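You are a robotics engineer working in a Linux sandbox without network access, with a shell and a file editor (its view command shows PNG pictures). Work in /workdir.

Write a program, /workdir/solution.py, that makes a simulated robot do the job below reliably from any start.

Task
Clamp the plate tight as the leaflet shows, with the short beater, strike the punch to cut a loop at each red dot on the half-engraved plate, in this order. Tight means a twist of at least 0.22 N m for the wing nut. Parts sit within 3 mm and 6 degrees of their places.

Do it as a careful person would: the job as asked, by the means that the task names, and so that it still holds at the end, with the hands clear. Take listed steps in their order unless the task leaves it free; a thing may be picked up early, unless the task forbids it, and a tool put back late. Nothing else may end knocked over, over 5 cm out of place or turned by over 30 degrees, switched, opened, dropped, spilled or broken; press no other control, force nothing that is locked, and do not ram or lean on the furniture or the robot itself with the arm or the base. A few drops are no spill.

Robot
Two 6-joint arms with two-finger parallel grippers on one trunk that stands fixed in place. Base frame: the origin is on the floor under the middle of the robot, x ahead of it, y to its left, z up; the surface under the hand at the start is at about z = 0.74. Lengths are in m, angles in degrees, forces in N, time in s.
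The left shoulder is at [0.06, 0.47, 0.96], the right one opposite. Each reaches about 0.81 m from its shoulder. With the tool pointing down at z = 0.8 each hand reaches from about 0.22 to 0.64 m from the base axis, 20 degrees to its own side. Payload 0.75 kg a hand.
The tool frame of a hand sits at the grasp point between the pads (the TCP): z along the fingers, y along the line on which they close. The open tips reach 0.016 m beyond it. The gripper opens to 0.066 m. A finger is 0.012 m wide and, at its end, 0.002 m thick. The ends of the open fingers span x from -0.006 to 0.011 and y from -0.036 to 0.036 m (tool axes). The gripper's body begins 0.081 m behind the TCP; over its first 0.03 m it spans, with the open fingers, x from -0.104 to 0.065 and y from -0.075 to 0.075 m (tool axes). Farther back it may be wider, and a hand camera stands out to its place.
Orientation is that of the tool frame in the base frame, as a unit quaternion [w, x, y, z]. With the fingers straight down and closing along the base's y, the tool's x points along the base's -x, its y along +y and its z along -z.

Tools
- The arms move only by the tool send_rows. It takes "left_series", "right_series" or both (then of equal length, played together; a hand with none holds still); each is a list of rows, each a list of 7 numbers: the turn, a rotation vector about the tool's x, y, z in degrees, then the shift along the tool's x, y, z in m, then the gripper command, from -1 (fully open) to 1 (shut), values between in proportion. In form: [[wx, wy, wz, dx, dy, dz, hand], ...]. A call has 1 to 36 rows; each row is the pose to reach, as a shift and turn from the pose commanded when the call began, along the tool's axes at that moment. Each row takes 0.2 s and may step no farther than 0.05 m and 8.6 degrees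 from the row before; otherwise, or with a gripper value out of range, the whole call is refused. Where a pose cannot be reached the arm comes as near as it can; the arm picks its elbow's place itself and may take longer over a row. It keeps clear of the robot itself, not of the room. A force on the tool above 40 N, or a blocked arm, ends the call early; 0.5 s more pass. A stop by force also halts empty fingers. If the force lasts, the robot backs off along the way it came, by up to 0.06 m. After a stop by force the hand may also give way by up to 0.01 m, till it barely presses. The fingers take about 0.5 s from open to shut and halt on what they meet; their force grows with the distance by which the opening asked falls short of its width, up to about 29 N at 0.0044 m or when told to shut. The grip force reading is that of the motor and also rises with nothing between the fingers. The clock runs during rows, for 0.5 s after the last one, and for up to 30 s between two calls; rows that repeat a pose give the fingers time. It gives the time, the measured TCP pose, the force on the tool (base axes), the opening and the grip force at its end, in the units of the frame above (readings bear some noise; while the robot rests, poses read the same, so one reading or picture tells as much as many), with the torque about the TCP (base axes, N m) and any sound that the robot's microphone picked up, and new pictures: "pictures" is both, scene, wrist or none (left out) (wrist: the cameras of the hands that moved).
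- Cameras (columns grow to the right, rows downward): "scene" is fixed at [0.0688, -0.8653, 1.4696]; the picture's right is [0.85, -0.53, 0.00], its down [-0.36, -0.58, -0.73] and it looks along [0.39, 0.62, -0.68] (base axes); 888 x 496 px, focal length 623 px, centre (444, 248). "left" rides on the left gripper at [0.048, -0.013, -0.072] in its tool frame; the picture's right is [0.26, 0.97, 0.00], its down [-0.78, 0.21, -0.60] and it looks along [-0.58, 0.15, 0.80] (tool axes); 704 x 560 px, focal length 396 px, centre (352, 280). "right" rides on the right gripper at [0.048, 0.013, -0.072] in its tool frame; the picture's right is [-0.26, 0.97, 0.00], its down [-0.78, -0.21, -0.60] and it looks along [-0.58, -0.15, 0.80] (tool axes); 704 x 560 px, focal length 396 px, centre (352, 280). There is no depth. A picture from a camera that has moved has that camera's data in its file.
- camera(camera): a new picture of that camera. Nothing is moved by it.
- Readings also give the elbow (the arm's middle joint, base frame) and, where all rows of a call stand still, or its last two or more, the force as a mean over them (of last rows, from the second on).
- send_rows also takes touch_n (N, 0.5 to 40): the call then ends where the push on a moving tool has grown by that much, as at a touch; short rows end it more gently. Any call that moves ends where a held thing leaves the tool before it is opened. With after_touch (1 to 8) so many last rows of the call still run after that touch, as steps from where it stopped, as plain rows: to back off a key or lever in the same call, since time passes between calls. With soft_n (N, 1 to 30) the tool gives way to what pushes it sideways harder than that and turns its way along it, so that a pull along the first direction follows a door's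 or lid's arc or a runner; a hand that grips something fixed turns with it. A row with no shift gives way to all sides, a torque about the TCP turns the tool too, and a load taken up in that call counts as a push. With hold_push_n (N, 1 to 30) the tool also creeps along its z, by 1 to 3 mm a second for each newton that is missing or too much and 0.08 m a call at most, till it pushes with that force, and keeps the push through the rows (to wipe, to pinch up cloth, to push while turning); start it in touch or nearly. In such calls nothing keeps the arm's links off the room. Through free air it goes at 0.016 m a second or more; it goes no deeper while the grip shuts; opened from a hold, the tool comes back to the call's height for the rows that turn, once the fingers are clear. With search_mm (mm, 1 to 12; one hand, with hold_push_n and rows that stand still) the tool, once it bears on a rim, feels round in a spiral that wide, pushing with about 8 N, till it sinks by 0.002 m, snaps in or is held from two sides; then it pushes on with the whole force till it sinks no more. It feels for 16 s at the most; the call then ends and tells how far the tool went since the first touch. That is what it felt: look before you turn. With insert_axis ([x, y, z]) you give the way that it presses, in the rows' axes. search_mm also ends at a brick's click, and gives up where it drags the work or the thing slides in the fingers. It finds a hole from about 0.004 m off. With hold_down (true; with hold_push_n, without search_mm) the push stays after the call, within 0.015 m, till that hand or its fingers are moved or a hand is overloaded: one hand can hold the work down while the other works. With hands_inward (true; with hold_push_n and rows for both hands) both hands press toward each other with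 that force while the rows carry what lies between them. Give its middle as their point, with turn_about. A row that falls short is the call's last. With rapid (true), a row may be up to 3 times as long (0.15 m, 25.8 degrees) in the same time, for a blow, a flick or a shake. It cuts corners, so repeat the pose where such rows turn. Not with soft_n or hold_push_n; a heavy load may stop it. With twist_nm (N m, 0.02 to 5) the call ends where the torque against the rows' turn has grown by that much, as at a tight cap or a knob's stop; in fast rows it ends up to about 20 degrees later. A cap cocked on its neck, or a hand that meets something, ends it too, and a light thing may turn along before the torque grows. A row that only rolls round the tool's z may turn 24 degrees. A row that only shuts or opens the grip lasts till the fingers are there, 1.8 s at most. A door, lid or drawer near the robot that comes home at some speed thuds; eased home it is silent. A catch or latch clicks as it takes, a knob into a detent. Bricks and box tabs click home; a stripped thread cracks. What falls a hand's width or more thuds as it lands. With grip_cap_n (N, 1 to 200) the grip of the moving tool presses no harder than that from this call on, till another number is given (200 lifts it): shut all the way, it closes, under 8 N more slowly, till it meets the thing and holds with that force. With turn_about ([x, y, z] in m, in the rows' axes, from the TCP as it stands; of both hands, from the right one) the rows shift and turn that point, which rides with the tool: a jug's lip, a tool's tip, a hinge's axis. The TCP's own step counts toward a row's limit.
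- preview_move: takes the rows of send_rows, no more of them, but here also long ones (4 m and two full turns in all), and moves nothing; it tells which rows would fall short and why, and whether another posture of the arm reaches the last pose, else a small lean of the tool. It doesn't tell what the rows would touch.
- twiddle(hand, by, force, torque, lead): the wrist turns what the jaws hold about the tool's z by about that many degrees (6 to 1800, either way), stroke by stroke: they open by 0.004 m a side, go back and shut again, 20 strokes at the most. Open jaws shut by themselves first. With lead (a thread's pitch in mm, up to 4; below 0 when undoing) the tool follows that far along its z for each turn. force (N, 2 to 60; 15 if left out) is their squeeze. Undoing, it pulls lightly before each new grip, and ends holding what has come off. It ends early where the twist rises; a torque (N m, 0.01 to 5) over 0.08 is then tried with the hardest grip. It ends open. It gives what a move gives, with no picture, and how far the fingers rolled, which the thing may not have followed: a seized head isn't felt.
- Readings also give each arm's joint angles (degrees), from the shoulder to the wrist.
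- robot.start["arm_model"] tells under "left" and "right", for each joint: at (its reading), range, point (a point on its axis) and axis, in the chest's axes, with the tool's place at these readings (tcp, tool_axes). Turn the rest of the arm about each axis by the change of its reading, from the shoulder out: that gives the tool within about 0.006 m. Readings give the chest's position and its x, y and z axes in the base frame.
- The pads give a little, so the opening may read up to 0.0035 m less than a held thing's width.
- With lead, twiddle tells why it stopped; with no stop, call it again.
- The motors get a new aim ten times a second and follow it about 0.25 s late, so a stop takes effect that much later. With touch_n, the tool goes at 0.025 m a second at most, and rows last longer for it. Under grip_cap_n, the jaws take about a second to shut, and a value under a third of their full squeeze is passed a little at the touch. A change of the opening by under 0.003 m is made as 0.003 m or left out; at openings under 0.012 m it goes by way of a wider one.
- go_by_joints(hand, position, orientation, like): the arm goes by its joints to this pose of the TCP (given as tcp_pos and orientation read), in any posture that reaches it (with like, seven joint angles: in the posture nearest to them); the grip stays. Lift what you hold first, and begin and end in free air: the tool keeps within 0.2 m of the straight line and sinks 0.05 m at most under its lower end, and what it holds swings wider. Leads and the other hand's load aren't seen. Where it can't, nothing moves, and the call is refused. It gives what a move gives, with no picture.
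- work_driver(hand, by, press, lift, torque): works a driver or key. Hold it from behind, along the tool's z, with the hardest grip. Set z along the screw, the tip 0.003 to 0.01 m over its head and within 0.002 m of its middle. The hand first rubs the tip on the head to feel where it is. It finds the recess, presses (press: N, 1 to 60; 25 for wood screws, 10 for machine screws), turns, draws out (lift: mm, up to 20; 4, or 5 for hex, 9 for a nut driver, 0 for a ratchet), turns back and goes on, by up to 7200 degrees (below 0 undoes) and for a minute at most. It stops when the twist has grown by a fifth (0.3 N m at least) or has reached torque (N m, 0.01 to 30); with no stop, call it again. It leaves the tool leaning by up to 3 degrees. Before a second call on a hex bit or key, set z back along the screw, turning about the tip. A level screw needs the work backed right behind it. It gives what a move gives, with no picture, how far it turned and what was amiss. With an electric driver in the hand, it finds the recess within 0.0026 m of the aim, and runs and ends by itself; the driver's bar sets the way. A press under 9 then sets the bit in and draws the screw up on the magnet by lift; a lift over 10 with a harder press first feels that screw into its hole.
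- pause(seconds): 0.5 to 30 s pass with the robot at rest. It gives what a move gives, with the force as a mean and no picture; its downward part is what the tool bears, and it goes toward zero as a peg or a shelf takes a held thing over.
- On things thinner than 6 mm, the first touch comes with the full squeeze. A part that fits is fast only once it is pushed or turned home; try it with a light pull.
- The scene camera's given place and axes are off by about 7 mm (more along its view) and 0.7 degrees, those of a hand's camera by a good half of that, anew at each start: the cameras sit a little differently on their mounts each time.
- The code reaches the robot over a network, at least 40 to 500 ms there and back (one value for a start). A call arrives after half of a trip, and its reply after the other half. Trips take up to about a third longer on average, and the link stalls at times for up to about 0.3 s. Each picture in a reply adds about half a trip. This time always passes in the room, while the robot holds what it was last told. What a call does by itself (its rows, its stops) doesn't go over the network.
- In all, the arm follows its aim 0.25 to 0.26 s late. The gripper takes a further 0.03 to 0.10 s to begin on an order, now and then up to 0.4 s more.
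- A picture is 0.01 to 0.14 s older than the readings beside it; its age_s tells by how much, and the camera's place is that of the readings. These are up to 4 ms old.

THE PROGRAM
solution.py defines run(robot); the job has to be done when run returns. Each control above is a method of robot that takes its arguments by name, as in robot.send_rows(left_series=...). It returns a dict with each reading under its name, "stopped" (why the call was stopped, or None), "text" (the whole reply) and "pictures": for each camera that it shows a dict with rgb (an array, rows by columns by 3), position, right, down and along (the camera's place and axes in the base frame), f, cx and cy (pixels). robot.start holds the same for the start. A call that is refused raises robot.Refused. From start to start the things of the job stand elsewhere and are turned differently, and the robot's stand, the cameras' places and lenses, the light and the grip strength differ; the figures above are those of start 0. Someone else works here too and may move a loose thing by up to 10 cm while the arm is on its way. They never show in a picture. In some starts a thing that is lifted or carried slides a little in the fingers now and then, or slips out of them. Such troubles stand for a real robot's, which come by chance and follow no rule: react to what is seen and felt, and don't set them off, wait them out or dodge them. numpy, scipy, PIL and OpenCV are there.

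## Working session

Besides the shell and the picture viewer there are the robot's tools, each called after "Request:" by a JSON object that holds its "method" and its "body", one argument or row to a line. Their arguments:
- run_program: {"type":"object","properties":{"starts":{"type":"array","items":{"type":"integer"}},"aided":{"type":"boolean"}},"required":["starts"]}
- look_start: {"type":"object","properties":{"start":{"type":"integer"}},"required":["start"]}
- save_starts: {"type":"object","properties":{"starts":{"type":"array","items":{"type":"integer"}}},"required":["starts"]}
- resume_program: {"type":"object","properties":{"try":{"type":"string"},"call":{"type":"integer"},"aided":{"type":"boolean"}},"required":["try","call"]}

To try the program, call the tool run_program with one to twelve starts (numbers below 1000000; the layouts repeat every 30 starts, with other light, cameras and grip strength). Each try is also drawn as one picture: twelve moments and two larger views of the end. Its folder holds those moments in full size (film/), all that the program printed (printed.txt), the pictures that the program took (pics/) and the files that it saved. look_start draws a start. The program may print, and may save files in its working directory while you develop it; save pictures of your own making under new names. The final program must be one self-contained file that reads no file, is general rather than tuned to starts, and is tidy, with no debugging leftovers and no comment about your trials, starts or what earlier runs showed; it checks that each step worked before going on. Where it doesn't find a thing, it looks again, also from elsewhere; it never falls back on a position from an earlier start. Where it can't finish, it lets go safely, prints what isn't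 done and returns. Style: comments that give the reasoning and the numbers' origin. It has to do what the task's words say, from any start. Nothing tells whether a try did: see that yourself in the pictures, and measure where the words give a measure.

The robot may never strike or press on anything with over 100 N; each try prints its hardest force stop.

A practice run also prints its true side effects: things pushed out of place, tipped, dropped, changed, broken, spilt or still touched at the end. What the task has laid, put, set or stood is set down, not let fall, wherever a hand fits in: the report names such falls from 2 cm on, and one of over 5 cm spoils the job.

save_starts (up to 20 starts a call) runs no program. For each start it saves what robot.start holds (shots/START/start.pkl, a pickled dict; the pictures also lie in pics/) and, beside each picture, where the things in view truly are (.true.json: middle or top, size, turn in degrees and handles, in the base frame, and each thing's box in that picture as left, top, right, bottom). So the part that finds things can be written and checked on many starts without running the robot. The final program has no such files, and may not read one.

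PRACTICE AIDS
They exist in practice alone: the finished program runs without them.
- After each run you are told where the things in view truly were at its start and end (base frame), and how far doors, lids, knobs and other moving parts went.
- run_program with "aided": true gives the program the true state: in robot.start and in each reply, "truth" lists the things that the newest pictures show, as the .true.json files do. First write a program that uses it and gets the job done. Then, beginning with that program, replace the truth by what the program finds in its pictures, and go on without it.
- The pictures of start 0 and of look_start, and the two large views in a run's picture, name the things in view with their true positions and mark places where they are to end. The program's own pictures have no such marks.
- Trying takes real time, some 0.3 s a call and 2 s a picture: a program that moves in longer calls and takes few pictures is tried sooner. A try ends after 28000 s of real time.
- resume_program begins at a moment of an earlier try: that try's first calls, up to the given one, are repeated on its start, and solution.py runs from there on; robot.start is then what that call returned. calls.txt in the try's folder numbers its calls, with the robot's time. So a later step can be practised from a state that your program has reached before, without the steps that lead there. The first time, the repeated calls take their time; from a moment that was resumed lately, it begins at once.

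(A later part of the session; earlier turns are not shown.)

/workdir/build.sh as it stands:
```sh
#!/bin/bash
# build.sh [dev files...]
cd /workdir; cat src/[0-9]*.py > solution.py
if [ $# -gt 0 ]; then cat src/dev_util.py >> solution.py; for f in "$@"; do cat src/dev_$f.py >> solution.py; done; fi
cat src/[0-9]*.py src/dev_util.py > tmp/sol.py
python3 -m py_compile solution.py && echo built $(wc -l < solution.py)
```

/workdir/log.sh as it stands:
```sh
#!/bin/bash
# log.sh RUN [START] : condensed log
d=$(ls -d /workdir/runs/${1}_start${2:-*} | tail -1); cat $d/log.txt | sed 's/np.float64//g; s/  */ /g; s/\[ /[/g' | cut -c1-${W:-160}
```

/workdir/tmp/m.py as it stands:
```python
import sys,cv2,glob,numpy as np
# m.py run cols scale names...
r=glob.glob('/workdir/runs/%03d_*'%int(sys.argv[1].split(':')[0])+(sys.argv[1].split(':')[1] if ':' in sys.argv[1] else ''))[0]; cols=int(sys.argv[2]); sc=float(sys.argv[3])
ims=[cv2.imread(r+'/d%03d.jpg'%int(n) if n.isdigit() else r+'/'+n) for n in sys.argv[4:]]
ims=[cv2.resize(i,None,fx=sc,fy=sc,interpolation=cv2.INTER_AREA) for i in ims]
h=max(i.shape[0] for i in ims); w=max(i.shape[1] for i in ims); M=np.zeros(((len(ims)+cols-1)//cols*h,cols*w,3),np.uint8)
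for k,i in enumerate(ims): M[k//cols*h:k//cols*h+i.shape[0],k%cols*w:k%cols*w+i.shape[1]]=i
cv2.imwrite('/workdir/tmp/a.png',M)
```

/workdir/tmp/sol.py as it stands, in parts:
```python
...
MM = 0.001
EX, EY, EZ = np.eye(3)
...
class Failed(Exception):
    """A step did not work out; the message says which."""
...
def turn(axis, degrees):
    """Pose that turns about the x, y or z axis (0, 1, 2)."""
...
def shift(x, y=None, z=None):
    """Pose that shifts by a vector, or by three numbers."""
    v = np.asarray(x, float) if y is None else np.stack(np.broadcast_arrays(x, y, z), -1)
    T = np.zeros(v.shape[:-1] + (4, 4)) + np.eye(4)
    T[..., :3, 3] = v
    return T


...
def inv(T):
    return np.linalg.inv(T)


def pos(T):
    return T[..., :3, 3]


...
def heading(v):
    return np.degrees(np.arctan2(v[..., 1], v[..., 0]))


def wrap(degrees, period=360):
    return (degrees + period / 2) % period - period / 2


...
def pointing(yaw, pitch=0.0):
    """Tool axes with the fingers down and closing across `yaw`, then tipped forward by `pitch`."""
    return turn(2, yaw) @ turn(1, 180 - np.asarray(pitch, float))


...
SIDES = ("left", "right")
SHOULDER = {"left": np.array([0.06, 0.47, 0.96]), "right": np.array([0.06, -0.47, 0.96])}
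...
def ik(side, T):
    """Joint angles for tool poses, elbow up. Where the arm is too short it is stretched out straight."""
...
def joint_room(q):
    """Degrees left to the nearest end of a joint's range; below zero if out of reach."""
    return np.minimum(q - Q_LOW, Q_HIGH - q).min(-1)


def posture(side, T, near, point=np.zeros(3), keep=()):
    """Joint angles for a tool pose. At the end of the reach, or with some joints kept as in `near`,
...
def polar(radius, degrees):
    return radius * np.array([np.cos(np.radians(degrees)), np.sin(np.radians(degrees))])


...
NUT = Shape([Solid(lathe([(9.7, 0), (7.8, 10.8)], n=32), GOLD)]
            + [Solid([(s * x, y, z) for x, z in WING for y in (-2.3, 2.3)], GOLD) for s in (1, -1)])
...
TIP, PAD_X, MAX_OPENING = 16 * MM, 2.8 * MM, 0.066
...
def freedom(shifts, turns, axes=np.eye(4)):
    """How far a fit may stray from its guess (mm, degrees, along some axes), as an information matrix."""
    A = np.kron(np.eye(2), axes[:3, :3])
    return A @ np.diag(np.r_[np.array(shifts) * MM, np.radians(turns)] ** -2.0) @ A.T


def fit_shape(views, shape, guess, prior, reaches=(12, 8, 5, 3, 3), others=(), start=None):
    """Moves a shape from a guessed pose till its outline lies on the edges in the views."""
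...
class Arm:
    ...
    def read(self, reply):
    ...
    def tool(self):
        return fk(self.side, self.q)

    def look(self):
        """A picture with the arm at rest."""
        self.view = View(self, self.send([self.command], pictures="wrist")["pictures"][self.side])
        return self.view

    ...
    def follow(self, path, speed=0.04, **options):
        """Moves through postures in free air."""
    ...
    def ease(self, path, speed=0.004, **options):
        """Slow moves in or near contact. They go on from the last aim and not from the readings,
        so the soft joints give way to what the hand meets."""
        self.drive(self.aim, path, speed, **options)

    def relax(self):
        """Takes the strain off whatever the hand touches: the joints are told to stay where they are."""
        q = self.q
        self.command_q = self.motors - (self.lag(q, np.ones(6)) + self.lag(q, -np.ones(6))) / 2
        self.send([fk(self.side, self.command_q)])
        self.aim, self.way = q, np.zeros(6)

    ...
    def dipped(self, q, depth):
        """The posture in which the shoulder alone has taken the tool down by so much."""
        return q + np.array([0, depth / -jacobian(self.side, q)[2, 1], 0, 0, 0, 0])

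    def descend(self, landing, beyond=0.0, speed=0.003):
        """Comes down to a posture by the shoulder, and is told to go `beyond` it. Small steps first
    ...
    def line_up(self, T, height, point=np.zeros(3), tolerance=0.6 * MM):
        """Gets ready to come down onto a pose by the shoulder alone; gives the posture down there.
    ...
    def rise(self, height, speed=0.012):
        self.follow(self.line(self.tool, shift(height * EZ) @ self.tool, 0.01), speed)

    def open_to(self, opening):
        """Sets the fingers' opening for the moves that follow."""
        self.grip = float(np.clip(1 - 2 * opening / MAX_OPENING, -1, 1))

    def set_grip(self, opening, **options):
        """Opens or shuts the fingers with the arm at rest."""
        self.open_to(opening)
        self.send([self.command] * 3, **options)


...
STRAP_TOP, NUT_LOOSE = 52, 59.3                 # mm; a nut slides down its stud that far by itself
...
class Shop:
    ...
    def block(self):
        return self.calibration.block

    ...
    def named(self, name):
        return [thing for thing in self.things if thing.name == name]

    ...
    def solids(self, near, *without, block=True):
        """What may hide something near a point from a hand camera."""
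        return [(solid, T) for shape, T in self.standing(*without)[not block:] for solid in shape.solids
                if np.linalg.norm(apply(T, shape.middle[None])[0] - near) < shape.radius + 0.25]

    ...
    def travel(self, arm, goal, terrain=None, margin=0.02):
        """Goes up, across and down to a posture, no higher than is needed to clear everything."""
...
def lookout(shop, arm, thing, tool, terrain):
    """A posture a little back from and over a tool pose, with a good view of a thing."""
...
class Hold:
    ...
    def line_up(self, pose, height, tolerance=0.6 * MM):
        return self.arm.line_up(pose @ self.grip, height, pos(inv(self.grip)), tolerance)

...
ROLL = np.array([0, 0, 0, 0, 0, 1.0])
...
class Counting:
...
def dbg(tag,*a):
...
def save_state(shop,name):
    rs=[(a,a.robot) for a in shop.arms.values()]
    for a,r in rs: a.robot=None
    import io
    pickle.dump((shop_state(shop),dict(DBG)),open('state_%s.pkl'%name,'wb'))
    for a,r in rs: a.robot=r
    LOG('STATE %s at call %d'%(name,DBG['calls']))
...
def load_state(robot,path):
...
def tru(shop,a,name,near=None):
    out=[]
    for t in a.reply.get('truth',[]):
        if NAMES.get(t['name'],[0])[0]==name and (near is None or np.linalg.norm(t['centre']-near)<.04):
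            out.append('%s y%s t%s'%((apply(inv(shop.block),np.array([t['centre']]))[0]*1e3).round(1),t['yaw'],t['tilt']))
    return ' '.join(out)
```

```bash
cd /workdir; cp src/dev_t.py tmp/dev_crank.py; cat > src/dev_t.py <<'E'

RUN_DOWN=2130
class Winding:
    def __init__(self, shop, nut):
        self.shop, self.nut, self.turned = shop, nut, 0.0
        self.stud = pos(nut.pose)[:2]
        self.arm = arm = shop.arms[min(SIDES, key=lambda side: np.linalg.norm(nut.middle - SHOULDER[side]))]
        self.outward = heading(nut.middle - SHOULDER[arm.side])
        self.angles = np.arange(-52.5, 53, 7.5)
        for self.share in (1, 0.85, 0.7, 0.55):
            slants = np.arange(35, 56.0)
            T = self.hand(self.angles[:, None], slants)
            fits = joint_room(ik(arm.side, shift(*self.stud, self.foot + .018) @ T @ shift(0,0,-.012))) > 2
            if fits.any(1).all(): break
        self.slants = slants[fits.argmax(1)]
        dbg('winding', arm.side, self.share, self.slants)
    def hand(self, angle, slant):
        roll = np.degrees(np.arctan(np.tan(np.radians((1 - self.share) * angle)) * np.cos(np.radians(slant))))
        return pointing(self.outward + self.share * angle + 0*slant, slant+0*angle) @ turn(2, -roll)
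    @property
    def foot(self):
        return self.shop.block[2, 3] + np.interp(self.turned, [0, RUN_DOWN], [NUT_LOOSE, STRAP_TOP]) * MM
    def pose(self, angle, mode):
        r,z,d={'tips':(0,18,8),'face':(-3,17.5,14),'hub':(0,11,13)}[mode]
        return shift(*self.stud+polar(r*MM,self.outward+angle), self.foot + z*MM) @ self.hand(angle, np.interp(angle, self.angles, self.slants)) @ shift(-PAD_X, 0, -d*MM)
    def q(self, angle, mode, up=0): return posture(self.arm.side, shift(0,0,up)@self.pose(angle, mode), self.arm.q)
    def miss(self,angle,mode): return pos((self.arm.tool-self.pose(angle,mode))@shift(0,0,.01))*1e3
    def sight(self):
        shop, arm, nut = self.shop, self.arm, self.nut
        terrain, others = shop.terrain(), shop.solids(nut.middle, nut)
        guess = shift(*pos(nut.pose)[:2], self.foot) @ turn(2, heading(nut.pose[:3, 0]))
        arm.open_to(MAX_OPENING)
        shop.travel(arm, lookout(shop, arm, nut, self.pose(20,'tips'), terrain), terrain)
        view = arm.look()
        fit = max((fit_shape([view], NUT, guess @ turn(2, a), freedom([2.5] * 3, [1, 1, 15]),
                             (22, 14, 8, 5, 3, 3), others) for a in range(0, 180, 30)), key=lambda fit: fit.match)
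        dbg("see", nut, view, fit, pos(inv(shop.block) @ fit.pose) * 1e3, heading(fit.pose[:3, 0]),tru(shop,arm,'nut',nut.middle),tru(shop,arm,'strap',nut.middle))
        self.stud = pos(fit.pose)[:2]
        self.wings = heading(fit.pose[:3, 0])
    def glance(self):
        shop, arm, nut = self.shop, self.arm, self.nut
        view=arm.look(); guess=shift(*self.stud,self.foot)@turn(2,self.wings)
        fit = max((fit_shape([view], NUT, guess @ turn(2, a), freedom([2] * 3, [1, 1, 15]),
                             (22, 14, 8, 5, 3, 3), shop.solids(nut.middle, nut)) for a in (0,25,50)), key=lambda fit: fit.match)
        dbg("glance", nut, view, fit, (pos(fit.pose)-pos(guess)) * 1e3, 'wings',wrap(self.wings,180),wrap(heading(fit.pose[:3, 0]),180),tru(shop,arm,'nut',nut.middle),tru(shop,arm,'strap',nut.middle))
        return fit
    def state(self,angle,mode):
        a=self.arm; M=np.array(a.reply[a.side+'_ft_torque'])
        return '%s %.0f lag %.1f w %.1f Mz %.2f M6 %.2f M %s F %s miss %s'%(mode,angle,wrap(heading(a.tool[:3,1])-90-self.outward-angle),a.opening*1e3,M[2],a.twist,M[:2],a.force,self.miss(angle,mode).round(1))
    def stroke(self, step, deep=False, look=False, limit=1.0):
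        arm=self.arm
        start=wrap(self.wings-self.outward-4,90)+4
        mode='face' if abs(wrap(self.wings-self.outward-start,180))<1 else 'tips'
        if deep and mode=='face': mode='hub'
        arm.open_to(.056)
        now=wrap(heading(arm.tool[:3,1])-90-self.outward)
        arm.follow([self.q(a,mode,.01) for a in np.linspace(np.clip(now,-50,50),start,2+int(abs(start-now)/15))],.03)
        if look: self.glance()
        arm.descend(arm.line_up(self.pose(start,mode),.01,.01*EZ,1.5*MM),speed=.006)
        arm.set_grip(0)
        dbg('grip',self.state(start,mode))
        arm.relax()
        a=start; stop=False
        while a>-45 and not stop:
            b=max(a-step,-45)
            try: arm.ease([self.q(x,mode) for x in np.linspace(a,b,2+int((a-b)/7.6))[1:]],.02)
            except (Stopped,Lost) as e: dbg('STOP',e); stop=True
            a=b; dbg('  turn',self.state(a,mode))
            stop|=abs(arm.reply[arm.side+'_ft_torque'][2])>limit
        arm.relax(); end=wrap(heading(arm.tool[:3,1])-90-self.outward)
        with contextlib.suppress(Lost): arm.set_grip(.056)
        self.wings-=start-end; self.turned+=start-end
        dbg('stroke',int(self.turned))
        return stop

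def run(robot):
    robot=Counting(robot)
    shop=load_state(robot,'/workdir/runs/044_start98/state_p11.pkl')
    for a in shop.arms.values(): a.read(robot.start)
    nut=max(shop.named('nut'),key=lambda t:t.pose[0,3])
    w=Winding(shop,nut); w.sight()
    n=0
    while w.turned<1850:
        w.stroke(15 if n in(2,3) else 100,look=n%5==1,limit=2); n+=1
    w.sight()
    save_state(shop,'near'); pickle.dump((w.turned,w.wings,w.stud),open('w.pkl','wb'))
    for k in range(7):
        if w.stroke(7.5,look=True): break
    w.arm.rise(.02); w.sight()
E
./build.sh t
```

```text
built 2664
```

Request:
{"method": "resume_program", "body": {
  "try": "runs/044_start98",
  "call": 582,
  "aided": true
}}

```text
start 98: the program crashed; ended at 1596 s after 294 calls; force stops 3, the hardest at 65 N; side effects: none; picture: runs/051_start98/film.png
truly, at the start (base frame, m): round anvil middle [0.535, 0.466, 0.749], turned 71.0 degrees; leather ring middle [0.573, 0.285, 0.749], turned -89.0 degrees; half-engraved plate middle [0.365, 0.32, 0.754], turned 20.0 degrees; heel post middle [0.439, -0.238, 0.76], turned -141.0 degrees; clamp strap middle [0.512, -0.205, 0.746], turned 96.0 degrees; heel post middle [0.556, -0.138, 0.76], turned 20.0 degrees; clamp strap middle [0.651, -0.105, 0.746], turned 11.0 degrees; heel post middle [0.404, -0.302, 0.76], turned -26.0 degrees; clamp strap middle [0.596, -0.268, 0.746], turned -91.0 degrees; wing nut middle [0.334, -0.197, 0.747], turned 66.0 degrees; wing nut middle [0.343, -0.086, 0.747], turned -81.0 degrees; wing nut middle [0.659, -0.258, 0.747], turned -88.0 degrees; short beater middle [0.533, -0.459, 0.762], turned -138.0 degrees
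truly, at the end (base frame, m): leather ring middle [0.506, 0.039, 0.779], turned -114.0 degrees; half-engraved plate middle [0.507, 0.039, 0.796], turned -95.0 degrees; heel post middle [0.64, 0.04, 0.79], turned 136.0 degrees; clamp strap middle [0.451, 0.133, 0.816], turned -57.0 degrees; heel post middle [0.438, -0.077, 0.79], turned 31.0 degrees; clamp strap middle [0.612, 0.04, 0.776], turned 126.0 degrees; heel post middle [0.437, 0.157, 0.79], turned -60.0 degrees; clamp strap middle [0.451, -0.053, 0.816], turned -117.0 degrees; wing nut middle [0.451, 0.134, 0.842], turned 121.0 degrees; wing nut middle [0.451, -0.054, 0.842], turned 106.0 degrees; short beater middle [0.533, -0.459, 0.762], turned -138.0 degrees; leaflet middle [0.832, -0.054, 0.873], turned -93.0 degrees; teal punch middle [0.74, 0.399, 0.806], turned -115.0 degrees; punch stand middle [0.742, 0.401, 0.761], turned -115.0 degrees
Traceback (most recent call last):
  File "solution.py", line 2659, in run
    w.stroke(15 if n in(2,3) else 100,look=n%5==1,limit=2); n+=1
    ~~~~~~~~^^^^^^^^^^^^^^^^^^^^^^^^^^^^^^^^^^^^^^^^^^^^^^
  File "solution.py", line 2646, in stroke
    with contextlib.suppress(Lost): arm.set_grip(.056)
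                                    ~~~~~~~~~~~~^^^^^^
  File "solution.py", line 814, in set_grip
    self.send([self.command] * 3, **options)
    ~~~~~~~~~^^^^^^^^^^^^^^^^^^^^^^^^^^^^^^^
  File "solution.py", line 695, in send
    raise trouble(self.reply["stopped"])
<run_path>.Stopped: stopped in row 1 (left hand): the force on the tool passed its limit at 65 N (the readings are from after the stop); the commanded pose is now the measured one
```

```bash
cd /workdir; W=200 ./log.sh 051 | head -60; grep -v "SOUND" runs/051_start98/log.txt | grep -n "STOP" | cut -c1-200
```

```text
[582 1109s] winding left 0.85 [50. 41. 36. 35. 35. 35. 35. 35. 35. 35. 35. 35. 36. 41. 50.]
[585 1124s] see nut m0.94/107 [108.69 0.54 59.88] 111.3 [108.8 1.7 71.6] y112.0 t0 [107.8 2.7 45.6] y0.0 t0 #80
[588 1129s] line_up 1 0.904
[591 1133s] grip face -31 lag 1.4 w 3.8 Mz -0.10 M6 -0.04 M [0.13 0.29] F [4.6 -2.7 5.6] miss [-1.1 0.4 -1.1]
[593 1135s] turn face -45 lag 3.0 w 3.8 Mz 0.06 M6 0.07 M [0.01 -0.18] F [-11.5 5.7 -0.4] miss [3. -0.9 16.6]
[595 1137s] stroke 11
[597 1142s] glance nut m0.06/149 [-0.42 0.28 -0.51] wings -80.17 -50.63 [107.8 2.7 45.6] y0.0 t0 #81
[599 1145s] line_up 1 1.169
[602 1149s] grip tips 48 lag -3.3 w 7.2 Mz 0.04 M6 -0.12 M [-0.11 -0.26] F [-8.2 11. -0.7] miss [-2. 0.4 -1.4]
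[604 1155s] turn tips -45 lag 3.6 w 7.2 Mz 0.02 M6 -0.20 M [0.27 0.36] F [7.7 -3. 10.6] miss [-1. 1.1 -1.9]
[606 1157s] stroke 100
[608 1162s] line_up 1 1.039
[612 1168s] grip face 49 lag -3.3 w 0.0 Mz 0.09 M6 -0.01 M [0.06 0.11] F [0.8 -0.9 1.9] miss [-0.6 2.1 -3.3]
[614 1170s] turn face 34 lag -1.8 w 0.0 Mz 0.09 M6 -0.00 M [0.13 0.07] F [15.8 -15.4 -1. ] miss [-1. -1.7 -0.2]
[615 1172s] turn face 19 lag -1.0 w 0.0 Mz 0.07 M6 0.01 M [0.19 0.14] F [16.2 -15.2 -2. ] miss [-0.1 -0.4 0.4]
[616 1173s] turn face 4 lag -0.2 w 0.0 Mz -0.03 M6 0.03 M [0.02 0. ] F [12.3 -10.2 -2.1] miss [-0.2 -0.5 -0.6]
[617 1175s] turn face -11 lag 0.3 w 0.0 Mz 0.04 M6 0.02 M [-0.04 -0.17] F [-14.8 10.8 0.4] miss [-0.4 -0.2 2.2]
[618 1177s] turn face -26 lag 1.2 w 0.0 Mz 0.03 M6 0.04 M [0. -0.12] F [-13.2 8.1 0.8] miss [-0.2 0.6 1.2]
[619 1178s] turn face -41 lag 2.1 w 0.0 Mz -0.03 M6 0.01 M [0.08 0.05] F [-3. 0.9 2. ] miss [0.2 0.6 1. ]
[620 1179s] turn face -45 lag 2.5 w 0.0 Mz 0.08 M6 0.03 M [-0.01 -0.15] F [-11.5 5.3 1.1] miss [-2.2 1. -6.5]
[622 1182s] stroke 191
[625 1188s] line_up 1 0.8631
[628 1192s] grip tips 47 lag -3.6 w 0.0 Mz -0.10 M6 0.03 M [-0.06 -0.14] F [-11.6 13. 1.2] miss [0.1 -0.4 3.3]
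[630 1194s] turn tips 32 lag -1.5 w 0.0 Mz 0.09 M6 -0.00 M [0.15 0.13] F [12. -12.1 -1.1] miss [0.2 -0.9 1.8]
[631 1196s] turn tips 17 lag -0.7 w 0.0 Mz 0.06 M6 0.01 M [0.17 0.12] F [16.4 -15.5 -1.3] miss [0.2 -1.4 1.7]
[632 1197s] turn tips 2 lag -0.0 w 0.0 Mz 0.03 M6 -0.01 M [0.13 0.15] F [17.2 -13.1 -1.1] miss [0.4 -0.6 2. ]
[633 1199s] turn tips -13 lag 0.5 w 0.0 Mz 0.06 M6 -0.00 M [-0.05 -0.15] F [-16.4 11.3 1.1] miss [1.3 -0. 1.8]
[634 1200s] turn tips -28 lag 1.1 w 0.0 Mz -0.03 M6 0.02 M [0.09 0.06] F [-0.7 0.1 1. ] miss [0.3 0.2 1.9]
[635 1202s] turn tips -43 lag 2.6 w 0.0 Mz 0.08 M6 0.05 M [-0.05 -0.2 ] F [-11.5 5.4 4.7] miss [-0.7 0.1 1.7]
[636 1203s] turn tips -45 lag 2.8 w 0.0 Mz -0.11 M6 -0.00 M [0.14 0.17] F [2.5 -1.3 6.3] miss [-0.6 0.3 1.7]
[638 1205s] stroke 281
[640 1210s] line_up 1 0.1697
[643 1214s] grip face 48 lag -3.4 w 0.0 Mz 0.08 M6 -0.04 M [0.02 0.09] F [-1. 0.9 2.4] miss [-0.2 0.2 -1.4]
[645 1221s] turn face -45 lag 2.9 w 0.0 Mz 0.09 M6 0.03 M [0.02 -0.15] F [-12. 7.2 1.9] miss [-0.1 0.6 -6.2]
[647 1223s] stroke 371
[650 1230s] line_up 1 0.8532
[654 1235s] grip tips 48 lag -3.4 w 7.4 Mz 0.21 M6 -0.04 M [0.14 0.21] F [0.5 -0.8 2.9] miss [0.3 0.4 -2.5]
[656 1241s] turn tips -45 lag 3.5 w 7.2 Mz 0.25 M6 -0.20 M [0.04 0.03] F [-6.6 3.3 4.4] miss [-0.9 0.1 -3. ]
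[658 1244s] stroke 460
[660 1248s] glance nut m0.06/110 [-0.82 -0.58 -1.28] wings 10.51 42.79 [107.8 2.7 45.6] y0.0 t0 #82
[662 1251s] line_up 1 1.627
[665 1254s] grip face 49 lag -3.6 w 0.0 Mz -0.11 M6 0.03 M [-0.06 -0.1 ] F [-4.6 5.1 0.5] miss [-3.4 3.2 -3.2]
[667 1261s] turn face -45 lag 2.8 w 0.0 Mz -0.13 M6 0.04 M [0.07 0.11] F [3.3 -1.8 3.6] miss [-0.8 0.3 -5. ]
[669 1264s] stroke 551
[673 1271s] line_up 2 0.5783
[676 1275s] grip tips 48 lag -3.3 w 7.0 Mz -0.22 M6 0.11 M [-0.06 -0.15] F [-11.1 12.2 1.4] miss [-0.6 0.4 1.9]
[678 1278s] STOP stopped in row 7 (left hand): the held thing left the tool; the commanded pose is now the measured one
[678 1278s] turn tips -45 lag 66.7 w 0.0 Mz -0.05 M6 -0.02 M [-0.12 -0.04] F [1.6 0.6 -1. ] miss [3.4 0.5 3. ]
[680 1280s] stroke 577
[684 1286s] line_up 2 1.134
[688 1291s] grip tips 22 lag -0.8 w 0.0 Mz 0.04 M6 0.03 M [0.18 0.18] F [-0.8 0.8 2.9] miss [-0.2 1.7 3. ]
[690 1296s] turn tips -45 lag 3.1 w 0.0 Mz -0.08 M6 -0.03 M [0.13 0.17] F [5.6 -4.1 1.3] miss [1.4 -1.1 3.1]
[692 1299s] stroke 640
[696 1306s] line_up 2 1.703
[699 1310s] grip face 49 lag -3.1 w 0.0 Mz -0.12 M6 0.04 M [-0.05 -0.1 ] F [-9.7 11.8 0.9] miss [-2.5 3.2 -1.9]
[701 1317s] turn face -45 lag 3.5 w 0.0 Mz -0.11 M6 0.04 M [0.11 0.09] F [3.1 -3.2 2.4] miss [2.5 0.1 9.7]
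[703 1319s] stroke 730
[707 1327s] line_up 2 0.1786
[710 1331s] grip tips 49 lag -3.8 w 7.4 Mz 0.27 M6 -0.09 M [0.12 0.26] F [6. -7.4 3.2] miss [-0.4 0.1 -4.3]
[712 1335s] STOP stopped in row 10 (left hand): the force on the tool passed its limit at 40 N (the readings are from after the stop); the commanded pose is now the measured one
47:[678 1278s] STOP stopped in row 7 (left hand): the held thing left the tool; the commanded pose is now the measured one
60:[712 1335s] STOP stopped in row 10 (left hand): the force on the tool passed its limit at 40 N (the readings are from after the stop); the commanded pose is now the measured one
95:[822 1512s] STOP stopped in row 7 (left hand): the force on the tool passed its limit at 40 N (the readings are from after the stop); the commanded pose is now the measured one
113:[874 1594s] STOP stopped in row 3 (left hand): the held thing left the tool; the commanded pose is now the measured one
```

```bash
cd /workdir/tmp; cat > g2.py <<'E'
from sol import *
def hand(out,share,angle,slant):
    roll = np.degrees(np.arctan(np.tan(np.radians((1 - share) * angle)) * np.cos(np.radians(slant))))
    return pointing(out + share * angle + 0*slant, slant+0*angle) @ turn(2, -roll)
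for D in (.61,.66,.685,.704,.72,.73):
    P=SHOULDER['right']*[1,1,0]+[D,0,.84]
    for share in (1,.85,.7,.6,.5):
        s=np.arange(30,66.); q=ik('right',shift(P)@hand(0,share,46.,s)@shift(-PAD_X,0,-.008))
        ok=(q[:,2]>30)&(q[:,1]<67.5)
        if not ok.any(): print(D,share,'x'); continue
        k=ok.argmax(); T=shift(P)@hand(0,share,np.array([46.,0]),s[k])@shift(-PAD_X,0,-.008); q=ik('right',T)
        print(D,share,'slant',s[k],'tau %.0f'%np.degrees(np.arcsin(T[0,2,1])),q.round(0).tolist())
E
python3 g2.py
```

```text
0.61 1 slant 30.0 tau 0 [[-8.0, 47.0, 62.0, 29.0, 56.0, -67.0], [0.0, 40.0, 76.0, 0.0, 34.0, 0.0]]
0.61 0.85 slant 30.0 tau -3 [[-7.0, 45.0, 66.0, 28.0, 51.0, -66.0], [0.0, 40.0, 76.0, 0.0, 34.0, 0.0]]
0.61 0.7 slant 30.0 tau -6 [[-6.0, 43.0, 69.0, 25.0, 46.0, -64.0], [0.0, 40.0, 76.0, 0.0, 34.0, 0.0]]
0.61 0.6 slant 30.0 tau -8 [[-5.0, 42.0, 71.0, 23.0, 43.0, -63.0], [0.0, 40.0, 76.0, 0.0, 34.0, 0.0]]
0.61 0.5 slant 30.0 tau -10 [[-4.0, 42.0, 73.0, 21.0, 40.0, -60.0], [0.0, 40.0, 76.0, 0.0, 34.0, 0.0]]
0.66 1 slant 30.0 tau 0 [[-7.0, 63.0, 31.0, 25.0, 69.0, -59.0], [0.0, 51.0, 55.0, 0.0, 44.0, 0.0]]
0.66 0.85 slant 30.0 tau -3 [[-6.0, 59.0, 39.0, 24.0, 62.0, -59.0], [0.0, 51.0, 55.0, 0.0, 44.0, 0.0]]
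0.66 0.7 slant 30.0 tau -6 [[-5.0, 56.0, 45.0, 21.0, 56.0, -58.0], [0.0, 51.0, 55.0, 0.0, 44.0, 0.0]]
0.66 0.6 slant 30.0 tau -8 [[-5.0, 54.0, 48.0, 19.0, 53.0, -57.0], [0.0, 51.0, 55.0, 0.0, 44.0, 0.0]]
0.66 0.5 slant 30.0 tau -10 [[-4.0, 53.0, 50.0, 17.0, 50.0, -55.0], [0.0, 51.0, 55.0, 0.0, 44.0, 0.0]]
0.685 1 slant 43.0 tau 0 [[-10.0, 66.0, 30.0, 39.0, 62.0, -68.0], [0.0, 50.0, 62.0, 0.0, 25.0, 0.0]]
0.685 0.85 slant 37.0 tau -3 [[-7.0, 64.0, 32.0, 30.0, 61.0, -62.0], [0.0, 53.0, 54.0, 0.0, 36.0, 0.0]]
0.685 0.7 slant 33.0 tau -6 [[-6.0, 63.0, 32.0, 23.0, 60.0, -57.0], [0.0, 56.0, 47.0, 0.0, 45.0, 0.0]]
0.685 0.6 slant 31.0 tau -8 [[-5.0, 63.0, 31.0, 18.0, 60.0, -54.0], [0.0, 57.0, 43.0, 0.0, 49.0, 0.0]]
0.685 0.5 slant 30.0 tau -10 [[-4.0, 62.0, 33.0, 15.0, 59.0, -52.0], [0.0, 58.0, 40.0, 0.0, 51.0, 0.0]]
0.704 1 x
0.704 0.85 slant 46.0 tau -3 [[-9.0, 67.0, 31.0, 40.0, 56.0, -68.0], [0.0, 53.0, 58.0, 0.0, 23.0, 0.0]]
0.704 0.7 slant 41.0 tau -7 [[-7.0, 65.0, 32.0, 31.0, 53.0, -62.0], [0.0, 56.0, 50.0, 0.0, 33.0, 0.0]]
0.704 0.6 slant 38.0 tau -9 [[-6.0, 64.0, 31.0, 25.0, 54.0, -57.0], [0.0, 58.0, 45.0, 0.0, 40.0, 0.0]]
0.704 0.5 slant 36.0 tau -11 [[-4.0, 64.0, 31.0, 20.0, 54.0, -54.0], [0.0, 59.0, 41.0, 0.0, 44.0, 0.0]]
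0.72 1 x
0.72 0.85 x
0.72 0.7 slant 48.0 tau -7 [[-8.0, 67.0, 31.0, 39.0, 49.0, -67.0], [0.0, 56.0, 52.0, 0.0, 23.0, 0.0]]
0.72 0.6 slant 45.0 tau -9 [[-6.0, 65.0, 32.0, 33.0, 47.0, -62.0], [0.0, 58.0, 48.0, 0.0, 30.0, 0.0]]
0.72 0.5 slant 42.0 tau -12 [[-5.0, 65.0, 31.0, 25.0, 48.0, -57.0], [0.0, 60.0, 42.0, 0.0, 36.0, 0.0]]
0.73 1 x
0.73 0.85 x
0.73 0.7 slant 55.0 tau -7 [[-9.0, 67.0, 34.0, 51.0, 44.0, -76.0], [0.0, 57.0, 55.0, 0.0, 13.0, 0.0]]
0.73 0.6 slant 49.0 tau -9 [[-7.0, 67.0, 31.0, 37.0, 45.0, -65.0], [0.0, 59.0, 48.0, 0.0, 24.0, 0.0]]
0.73 0.5 slant 46.0 tau -12 [[-5.0, 67.0, 31.0, 29.0, 44.0, -59.0], [0.0, 61.0, 43.0, 0.0, 31.0, 0.0]]
```

```bash
cd /workdir; cat > src/dev_t.py <<'E'

RUN_DOWN=2130
class Winding:
    def __init__(self, shop, nut):
        self.shop, self.nut, self.turned = shop, nut, 0.0
        self.stud = pos(nut.pose)[:2]
        self.arm = arm = shop.arms[min(SIDES, key=lambda side: np.linalg.norm(nut.middle - SHOULDER[side]))]
        self.outward = heading(nut.middle - SHOULDER[arm.side])
        for self.share, self.slant in [(1, 0)] + [(share, slant) for share in (1, 0.85, 0.7, 0.55) for slant in range(34, 53 - int(9*share))]:
            if joint_room(ik(arm.side, self.pose(46)) - [0, -1.5, 10, 0, 0, 0]) > 0: break
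        self.span = 90 if self.slant else 180
        self.wings=0
        dbg('winding', arm.side, self.share, self.slant)
    @property
    def foot(self):
        return self.shop.block[2, 3] + np.interp(self.turned, [0, RUN_DOWN], [NUT_LOOSE, STRAP_TOP]) * MM
    def pose(self, angle, depth=8*MM):
        roll = np.degrees(np.arctan(np.tan(np.radians((1 - self.share) * angle)) / np.cos(np.radians(self.slant))))
        return shift(*self.stud, self.foot + 19*MM) @ pointing(self.outward + self.share * angle, self.slant) @ turn(2, -roll) @ shift(0, 0, -depth)
    def arc(self, a, b, depth, up=0):
        return [posture(self.arm.side, shift(0,0,up)@self.pose(x, depth), self.arm.q) for x in np.linspace(a,b,2+int(abs(a-b)/(7.6 if self.slant else 200)))[1:]]
    @property
    def angle(self): return wrap(heading(self.arm.tool[:3,1])-90-self.outward)
    def miss(self,angle,depth): return pos((self.arm.tool-self.pose(angle,depth))@shift(0,0,.01))*1e3
    def sight(self):
        shop, arm, nut = self.shop, self.arm, self.nut
        terrain = shop.terrain()
        arm.open_to(MAX_OPENING)
        shop.travel(arm, lookout(shop, arm, nut, self.pose(20), terrain), terrain)
        self.glance(range(0,180,30))
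    def glance(self,turns=(0,25,-25)):
        shop, arm, nut = self.shop, self.arm, self.nut
        view=arm.look(); guess=shift(*self.stud,self.foot)@turn(2,self.wings)
        fit = max((fit_shape([view], NUT, guess @ turn(2, a), freedom([2.5] * 3, [1, 1, 15]),
                             (22, 14, 8, 5, 3, 3), shop.solids(nut.middle, nut)) for a in turns), key=lambda fit: fit.match)
        dbg("glance", nut, view, fit, (pos(fit.pose)-pos(guess)) * 1e3, 'wings %.0f %.0f'%(wrap(self.wings,180),wrap(heading(fit.pose[:3, 0]),180)),tru(shop,arm,'nut',nut.middle),tru(shop,arm,'strap',nut.middle))
        if fit.match<.4: raise Failed('no nut')
        self.stud = pos(fit.pose)[:2]; change=wrap(heading(fit.pose[:3, 0])-self.wings,180)
        self.wings+=change
        if self.turned: self.turned-=change
    def state(self,angle,depth):
        a=self.arm; M=np.array(a.reply[a.side+'_ft_torque'])
        return 'd%.0f %.0f lag %.1f w %.1f Mz %.2f M6 %.2f M %s F %s miss %s'%(depth*1e3,angle,self.angle-angle,a.opening*1e3,M[2],a.twist,M[:2],a.force,self.miss(angle,depth).round(1))
    def choose(self):
        w=self.wings-self.outward
        if not self.slant: return wrap(w-90-20,180)+20, 8*MM
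        start=wrap(w-20,90)+20
        return min(start,48), (14 if abs(wrap(w-start,180))<1 else 8)*MM
    def stroke(self, step, limit=1.0):
        arm=self.arm; up=.016 if self.slant else 0
        arm.open_to(.058)
        start,depth=self.choose()
        arm.follow(self.arc(self.angle,self.angle,depth,up)+self.arc(self.angle,start,depth,up),.03)
        self.glance()
        start,depth=self.choose()
        if abs(start-self.angle)>5: arm.follow(self.arc(self.angle,start,depth,up),.03)
        if self.slant or abs(self.miss(start,depth)).max()>2.5:
            arm.descend(arm.line_up(self.pose(start,depth),.012,.01*EZ,2*MM),speed=.006)
        arm.set_grip(0)
        dbg('grip',self.state(start,depth))
        a=start; stop=False; last=-self.span/2
        while a>last and not stop:
            b=max(a-step,last)
            if a>3 and b<0 and self.slant: b=0
            try:
                if self.slant: arm.ease(self.arc(a,b,depth,-.003*(self.turned<200)),.02)
                else: arm.ease([arm.aim+ROLL*(a-b)],.05)
            except (Stopped,Lost) as e: dbg('STOP',e); stop=True
            a=b; dbg('  turn',self.state(a,depth))
            stop|=abs(arm.reply[arm.side+'_ft_torque'][2])>limit
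        end=self.angle
        if stop: arm.relax()
        with contextlib.suppress(Lost): arm.set_grip(.058)
        self.wings-=start-end; self.turned+=start-end
        dbg('stroke',int(self.turned))
        return stop

def run(robot):
    robot=Counting(robot)
    shop=load_state(robot,'/workdir/runs/044_start98/state_p11.pkl')
    for a in shop.arms.values(): a.read(robot.start)
    for nut in sorted(shop.named('nut'),key=lambda t:-t.pose[0,3])[:2]:
        w=Winding(shop,nut); w.sight()
        while w.turned<2050-w.span:
            w.stroke(200,limit=2)
        save_state(shop,'near%d'%w.span); pickle.dump((w.turned,w.wings,w.stud),open('w%d.pkl'%w.span,'wb'))
        for k in range(6):
            if w.stroke(7.5 if w.slant else 15,.8): break
        w.arm.rise(.02); w.sight()
E
./build.sh t
```

```text
built 2664
```

Request:
{"method": "resume_program", "body": {
  "try": "runs/044_start98",
  "call": 582,
  "aided": true
}}

```text
start 98: the program crashed; ended at 1165 s after 28 calls; force stops 0; side effects: none; picture: runs/052_start98/film.png
truly, at the start (base frame, m): round anvil middle [0.535, 0.466, 0.749], turned 71.0 degrees; leather ring middle [0.573, 0.285, 0.749], turned -89.0 degrees; half-engraved plate middle [0.365, 0.32, 0.754], turned 20.0 degrees; heel post middle [0.439, -0.238, 0.76], turned -141.0 degrees; clamp strap middle [0.512, -0.205, 0.746], turned 96.0 degrees; heel post middle [0.556, -0.138, 0.76], turned 20.0 degrees; clamp strap middle [0.651, -0.105, 0.746], turned 11.0 degrees; heel post middle [0.404, -0.302, 0.76], turned -26.0 degrees; clamp strap middle [0.596, -0.268, 0.746], turned -91.0 degrees; wing nut middle [0.334, -0.197, 0.747], turned 66.0 degrees; wing nut middle [0.343, -0.086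, 0.747], turned -81.0 degrees; wing nut middle [0.659, -0.258, 0.747], turned -88.0 degrees; short beater middle [0.533, -0.459, 0.762], turned -138.0 degrees
truly, at the end (base frame, m): leather ring middle [0.506, 0.039, 0.779], turned -115.0 degrees; half-engraved plate middle [0.505, 0.04, 0.796], turned -91.0 degrees; heel post middle [0.64, 0.04, 0.79], turned 136.0 degrees; clamp strap middle [0.451, 0.133, 0.816], turned -59.0 degrees; heel post middle [0.438, -0.077, 0.79], turned 30.0 degrees; clamp strap middle [0.612, 0.041, 0.816], turned 0.0 degrees; heel post middle [0.437, 0.157, 0.79], turned -60.0 degrees; clamp strap middle [0.451, -0.053, 0.816], turned -119.0 degrees; wing nut middle [0.657, 0.133, 0.747], turned 60.0 degrees; wing nut middle [0.451, 0.134, 0.842], turned 121.0 degrees; wing nut middle [0.451, -0.054, 0.842], turned 106.0 degrees; short beater middle [0.533, -0.459, 0.762], turned -138.0 degrees; leaflet middle [0.832, -0.054, 0.873], turned -93.0 degrees; teal punch middle [0.74, 0.399, 0.806], turned -115.0 degrees; punch stand middle [0.742, 0.401, 0.761], turned -115.0 degrees
Traceback (most recent call last):
  File "solution.py", line 2660, in run
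    w.stroke(200,limit=2)
    ~~~~~~~~^^^^^^^^^^^^^
  File "solution.py", line 2629, in stroke
    self.glance()
    ~~~~~~~~~~~^^
  File "solution.py", line 2612, in glance
    if fit.match<.4: raise Failed('no nut')
                     ^^^^^^^^^^^^^^^^^^^^^^
<run_path>.Failed: no nut
```

```bash
cd /workdir; W=220 ./log.sh 052 | head -60; python3 tmp/m.py 52 2 0.8 80 81 82 83
```

```text
[582 1109s] winding left 0.85 44
[585 1124s] glance nut m0.94/109 [0.03 0.92 1.24] wings 0 -68 [108.8 1.7 71.6] y112.0 t0 [107.8 2.7 45.6] y0.0 t0 #80
[587 1127s] glance nut m0.88/149 [0.44 -0.29 1.04] wings -68 -68 [108.8 1.7 71.6] y112.0 t0 [107.8 2.7 45.6] y0.0 t0 #81
[590 1131s] line_up 2 2.66
[594 1137s] grip d8 48 lag 0.1 w 39.4 Mz -0.13 M6 -0.07 M [-0.23 -0.04] F [-9.7 13.1 1.1] miss [3.6 0.1 -2.2]
[595 1139s] STOP stopped in row 7 (left hand): the held thing left the tool; the commanded pose is now the measured one
[595 1139s] turn d8 0 lag 18.8 w 15.4 Mz -0.07 M6 -0.02 M [-0.14 -0.08] F [-3.5 3.8 0.3] miss [0.4 0.9 -2.6]
[597 1141s] stroke 29
[599 1143s] glance nut m0.88/112 [-0.38 0.4 0.65] wings 82 -42 [108.8 1.7 71.6] y138.0 t0 [107.8 2.7 45.6] y0.0 t0 #82
[602 1149s] line_up 1 2.3
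[606 1154s] grip d14 -4 lag 0.2 w 3.8 Mz -0.01 M6 -0.04 M [-0.11 -0.03] F [-5.1 3.4 2.9] miss [-1.8 1.1 3.1]
[607 1157s] turn d14 -45 lag 0.2 w 3.8 Mz 0.13 M6 -0.04 M [-0.11 -0.1 ] F [-16.2 8.1 0.3] miss [3. -4.5 15.7]
[608 1159s] stroke 14
[610 1165s] glance nut m0.07/131 [-0.34 -1.83 -0.67] wings -83 61 [107.8 2.7 45.6] y0.0 t0 #83
```

View /workdir/tmp/a.png

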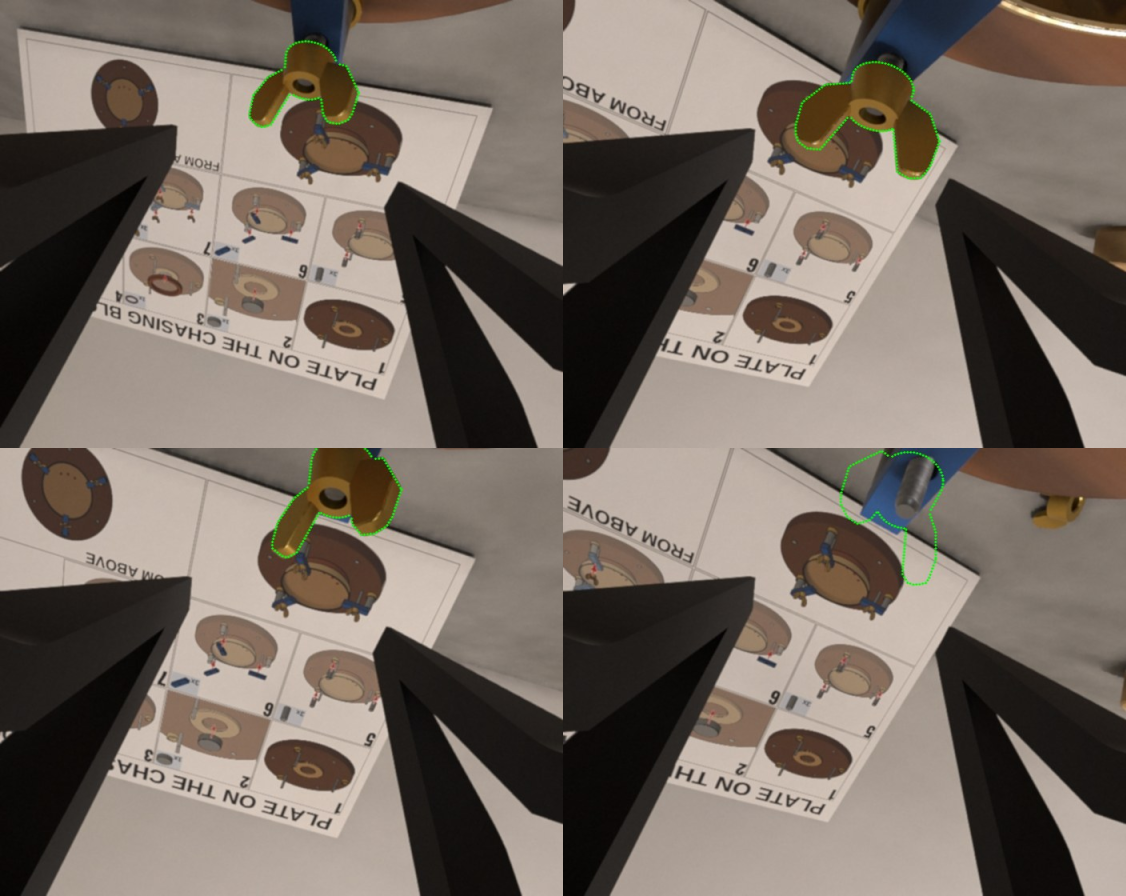

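```bash
cd /workdir; python3 - <<'E'
s=open('src/dev_t.py').read()
s=s[:s.index('def run(robot)')]
s=s.replace("miss %s'%(","miss %s dq %s'%(").replace("self.miss(angle,depth).round(1))","self.miss(angle,depth).round(1),a.q-a.aim)")
s=s.replace("else 8)*MM","else 4)*MM").replace("wrap(w-20,90)+20","wrap(w-8,90)+8").replace("min(start,48)","min(start,50)")
s+='''
def forking(w,n,first=-128,last=96):
    arm=w.arm; shop=w.shop
    for slant in range(0,46,2):
        axes=pointing(w.outward,slant)
        pose=lambda roll: shift(*w.stud,shop.block[2,3]+(STRAP_TOP+2.7+17.3*np.sin(np.radians(slant)))*MM)@axes@turn(2,roll)@shift(0,0,-TIP)
        if joint_room(ik(arm.side,pose(0)))>3: break
    dbg('fork',slant)
    miss=lambda: pos((arm.tool-pose(0))@shift(TIP*EZ))*1e3
    for k in range(n):
        lift=w.foot+.0255+.0135*np.sin(np.radians(slant))+.006-pos(pose(0)@shift(TIP*EZ))[2]
        rolls=np.arange(-140,40,2.)
        pick=lambda: rolls[np.argmin(abs(pose(rolls)[:,:2,1]@polar(1,w.wings)))]
        arm.open_to(.027)
        if k==0: shop.travel(arm,arm.dipped(ik(arm.side,pose(pick())),-lift),margin=0)
        else: arm.follow([arm.q+ROLL*(pick()-arm.q[5])],.055)
        w.glance(range(0,180,30)); roll=pick()
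        if abs(roll-arm.q[5])>6: arm.follow([arm.q+ROLL*(roll-arm.q[5])],.055)
        arm.descend(arm.line_up(pose(roll),lift,TIP*EZ,1.2*MM),speed=.008)
        m0=miss(); arm.relax(); m1=miss(); log=[]
        for r in ([-60,0,50,last] if k%3==0 else [last]):
            if r<roll: continue
            for _ in range(3):
                with contextlib.suppress(Lost):
                    arm.ease([arm.aim+ROLL*(r-arm.aim[5])],.055,hold=0); break
            log.append('%s %.2f'%(miss().round(1),arm.twist))
        new=heading(arm.tool[:3,1])-44; gone=(w.wings-new-15)%180+15
        w.wings-=gone; w.turned+=gone
        dbg('fstroke',int(w.turned),roll,m0.round(1),m1.round(1),' '.join(log))
        with contextlib.suppress(Lost): arm.ease([arm.aim-ROLL*15],.055,hold=0)
        with contextlib.suppress(Lost): arm.follow([arm.dipped(arm.q,-lift)],.012)

def run(robot):
    robot=Counting(robot)
    shop=load_state(robot,'/workdir/runs/044_start98/state_p11.pkl')
    for a in shop.arms.values(): a.read(robot.start)
    for nut in sorted(shop.named('nut'),key=lambda t:-t.pose[0,3])[:1]:
        w=Winding(shop,nut); w.sight()
        forking(w,11)
        w.sight()
        save_state(shop,'near%d'%w.span); pickle.dump((w.turned,w.wings,w.stud),open('w%d.pkl'%w.span,'wb'))
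        for k in range(6):
            if w.stroke(12 if w.slant else 15,.8): break
        w.arm.rise(.02); w.sight()
'''
open('src/dev_t.py','w').write(s)
E
./build.sh t
```

```text
built 2696
```

Request:
{"method": "resume_program", "body": {
  "try": "runs/044_start98",
  "call": 582,
  "aided": true
}}

```text
start 98: the program ran to its end; ended at 1469 s after 234 calls; force stops 0; side effects: none; picture: runs/053_start98/film.png
truly, at the start (base frame, m): round anvil middle [0.535, 0.466, 0.749], turned 71.0 degrees; leather ring middle [0.573, 0.285, 0.749], turned -89.0 degrees; half-engraved plate middle [0.365, 0.32, 0.754], turned 20.0 degrees; heel post middle [0.439, -0.238, 0.76], turned -141.0 degrees; clamp strap middle [0.512, -0.205, 0.746], turned 96.0 degrees; heel post middle [0.556, -0.138, 0.76], turned 20.0 degrees; clamp strap middle [0.651, -0.105, 0.746], turned 11.0 degrees; heel post middle [0.404, -0.302, 0.76], turned -26.0 degrees; clamp strap middle [0.596, -0.268, 0.746], turned -91.0 degrees; wing nut middle [0.334, -0.197, 0.747], turned 66.0 degrees; wing nut middle [0.343, -0.086, 0.747], turned -81.0 degrees; wing nut middle [0.659, -0.258, 0.747], turned -88.0 degrees; short beater middle [0.533, -0.459, 0.762], turned -138.0 degrees
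truly, at the end (base frame, m): leather ring middle [0.506, 0.039, 0.779], turned -115.0 degrees; half-engraved plate middle [0.505, 0.04, 0.796], turned -91.0 degrees; heel post middle [0.64, 0.04, 0.79], turned 136.0 degrees; clamp strap middle [0.451, 0.133, 0.816], turned -59.0 degrees; heel post middle [0.438, -0.077, 0.79], turned 30.0 degrees; clamp strap middle [0.614, 0.04, 0.816], turned -24.0 degrees; heel post middle [0.437, 0.157, 0.79], turned -60.0 degrees; clamp strap middle [0.451, -0.053, 0.816], turned -119.0 degrees; wing nut middle [0.613, 0.04, 0.838], turned -162.0 degrees; wing nut middle [0.451, 0.134, 0.842], turned 121.0 degrees; wing nut middle [0.451, -0.054, 0.842], turned 106.0 degrees; short beater middle [0.533, -0.459, 0.762], turned -138.0 degrees; leaflet middle [0.832, -0.054, 0.873], turned -93.0 degrees; teal punch middle [0.74, 0.399, 0.806], turned -115.0 degrees; punch stand middle [0.742, 0.401, 0.761], turned -115.0 degrees
```

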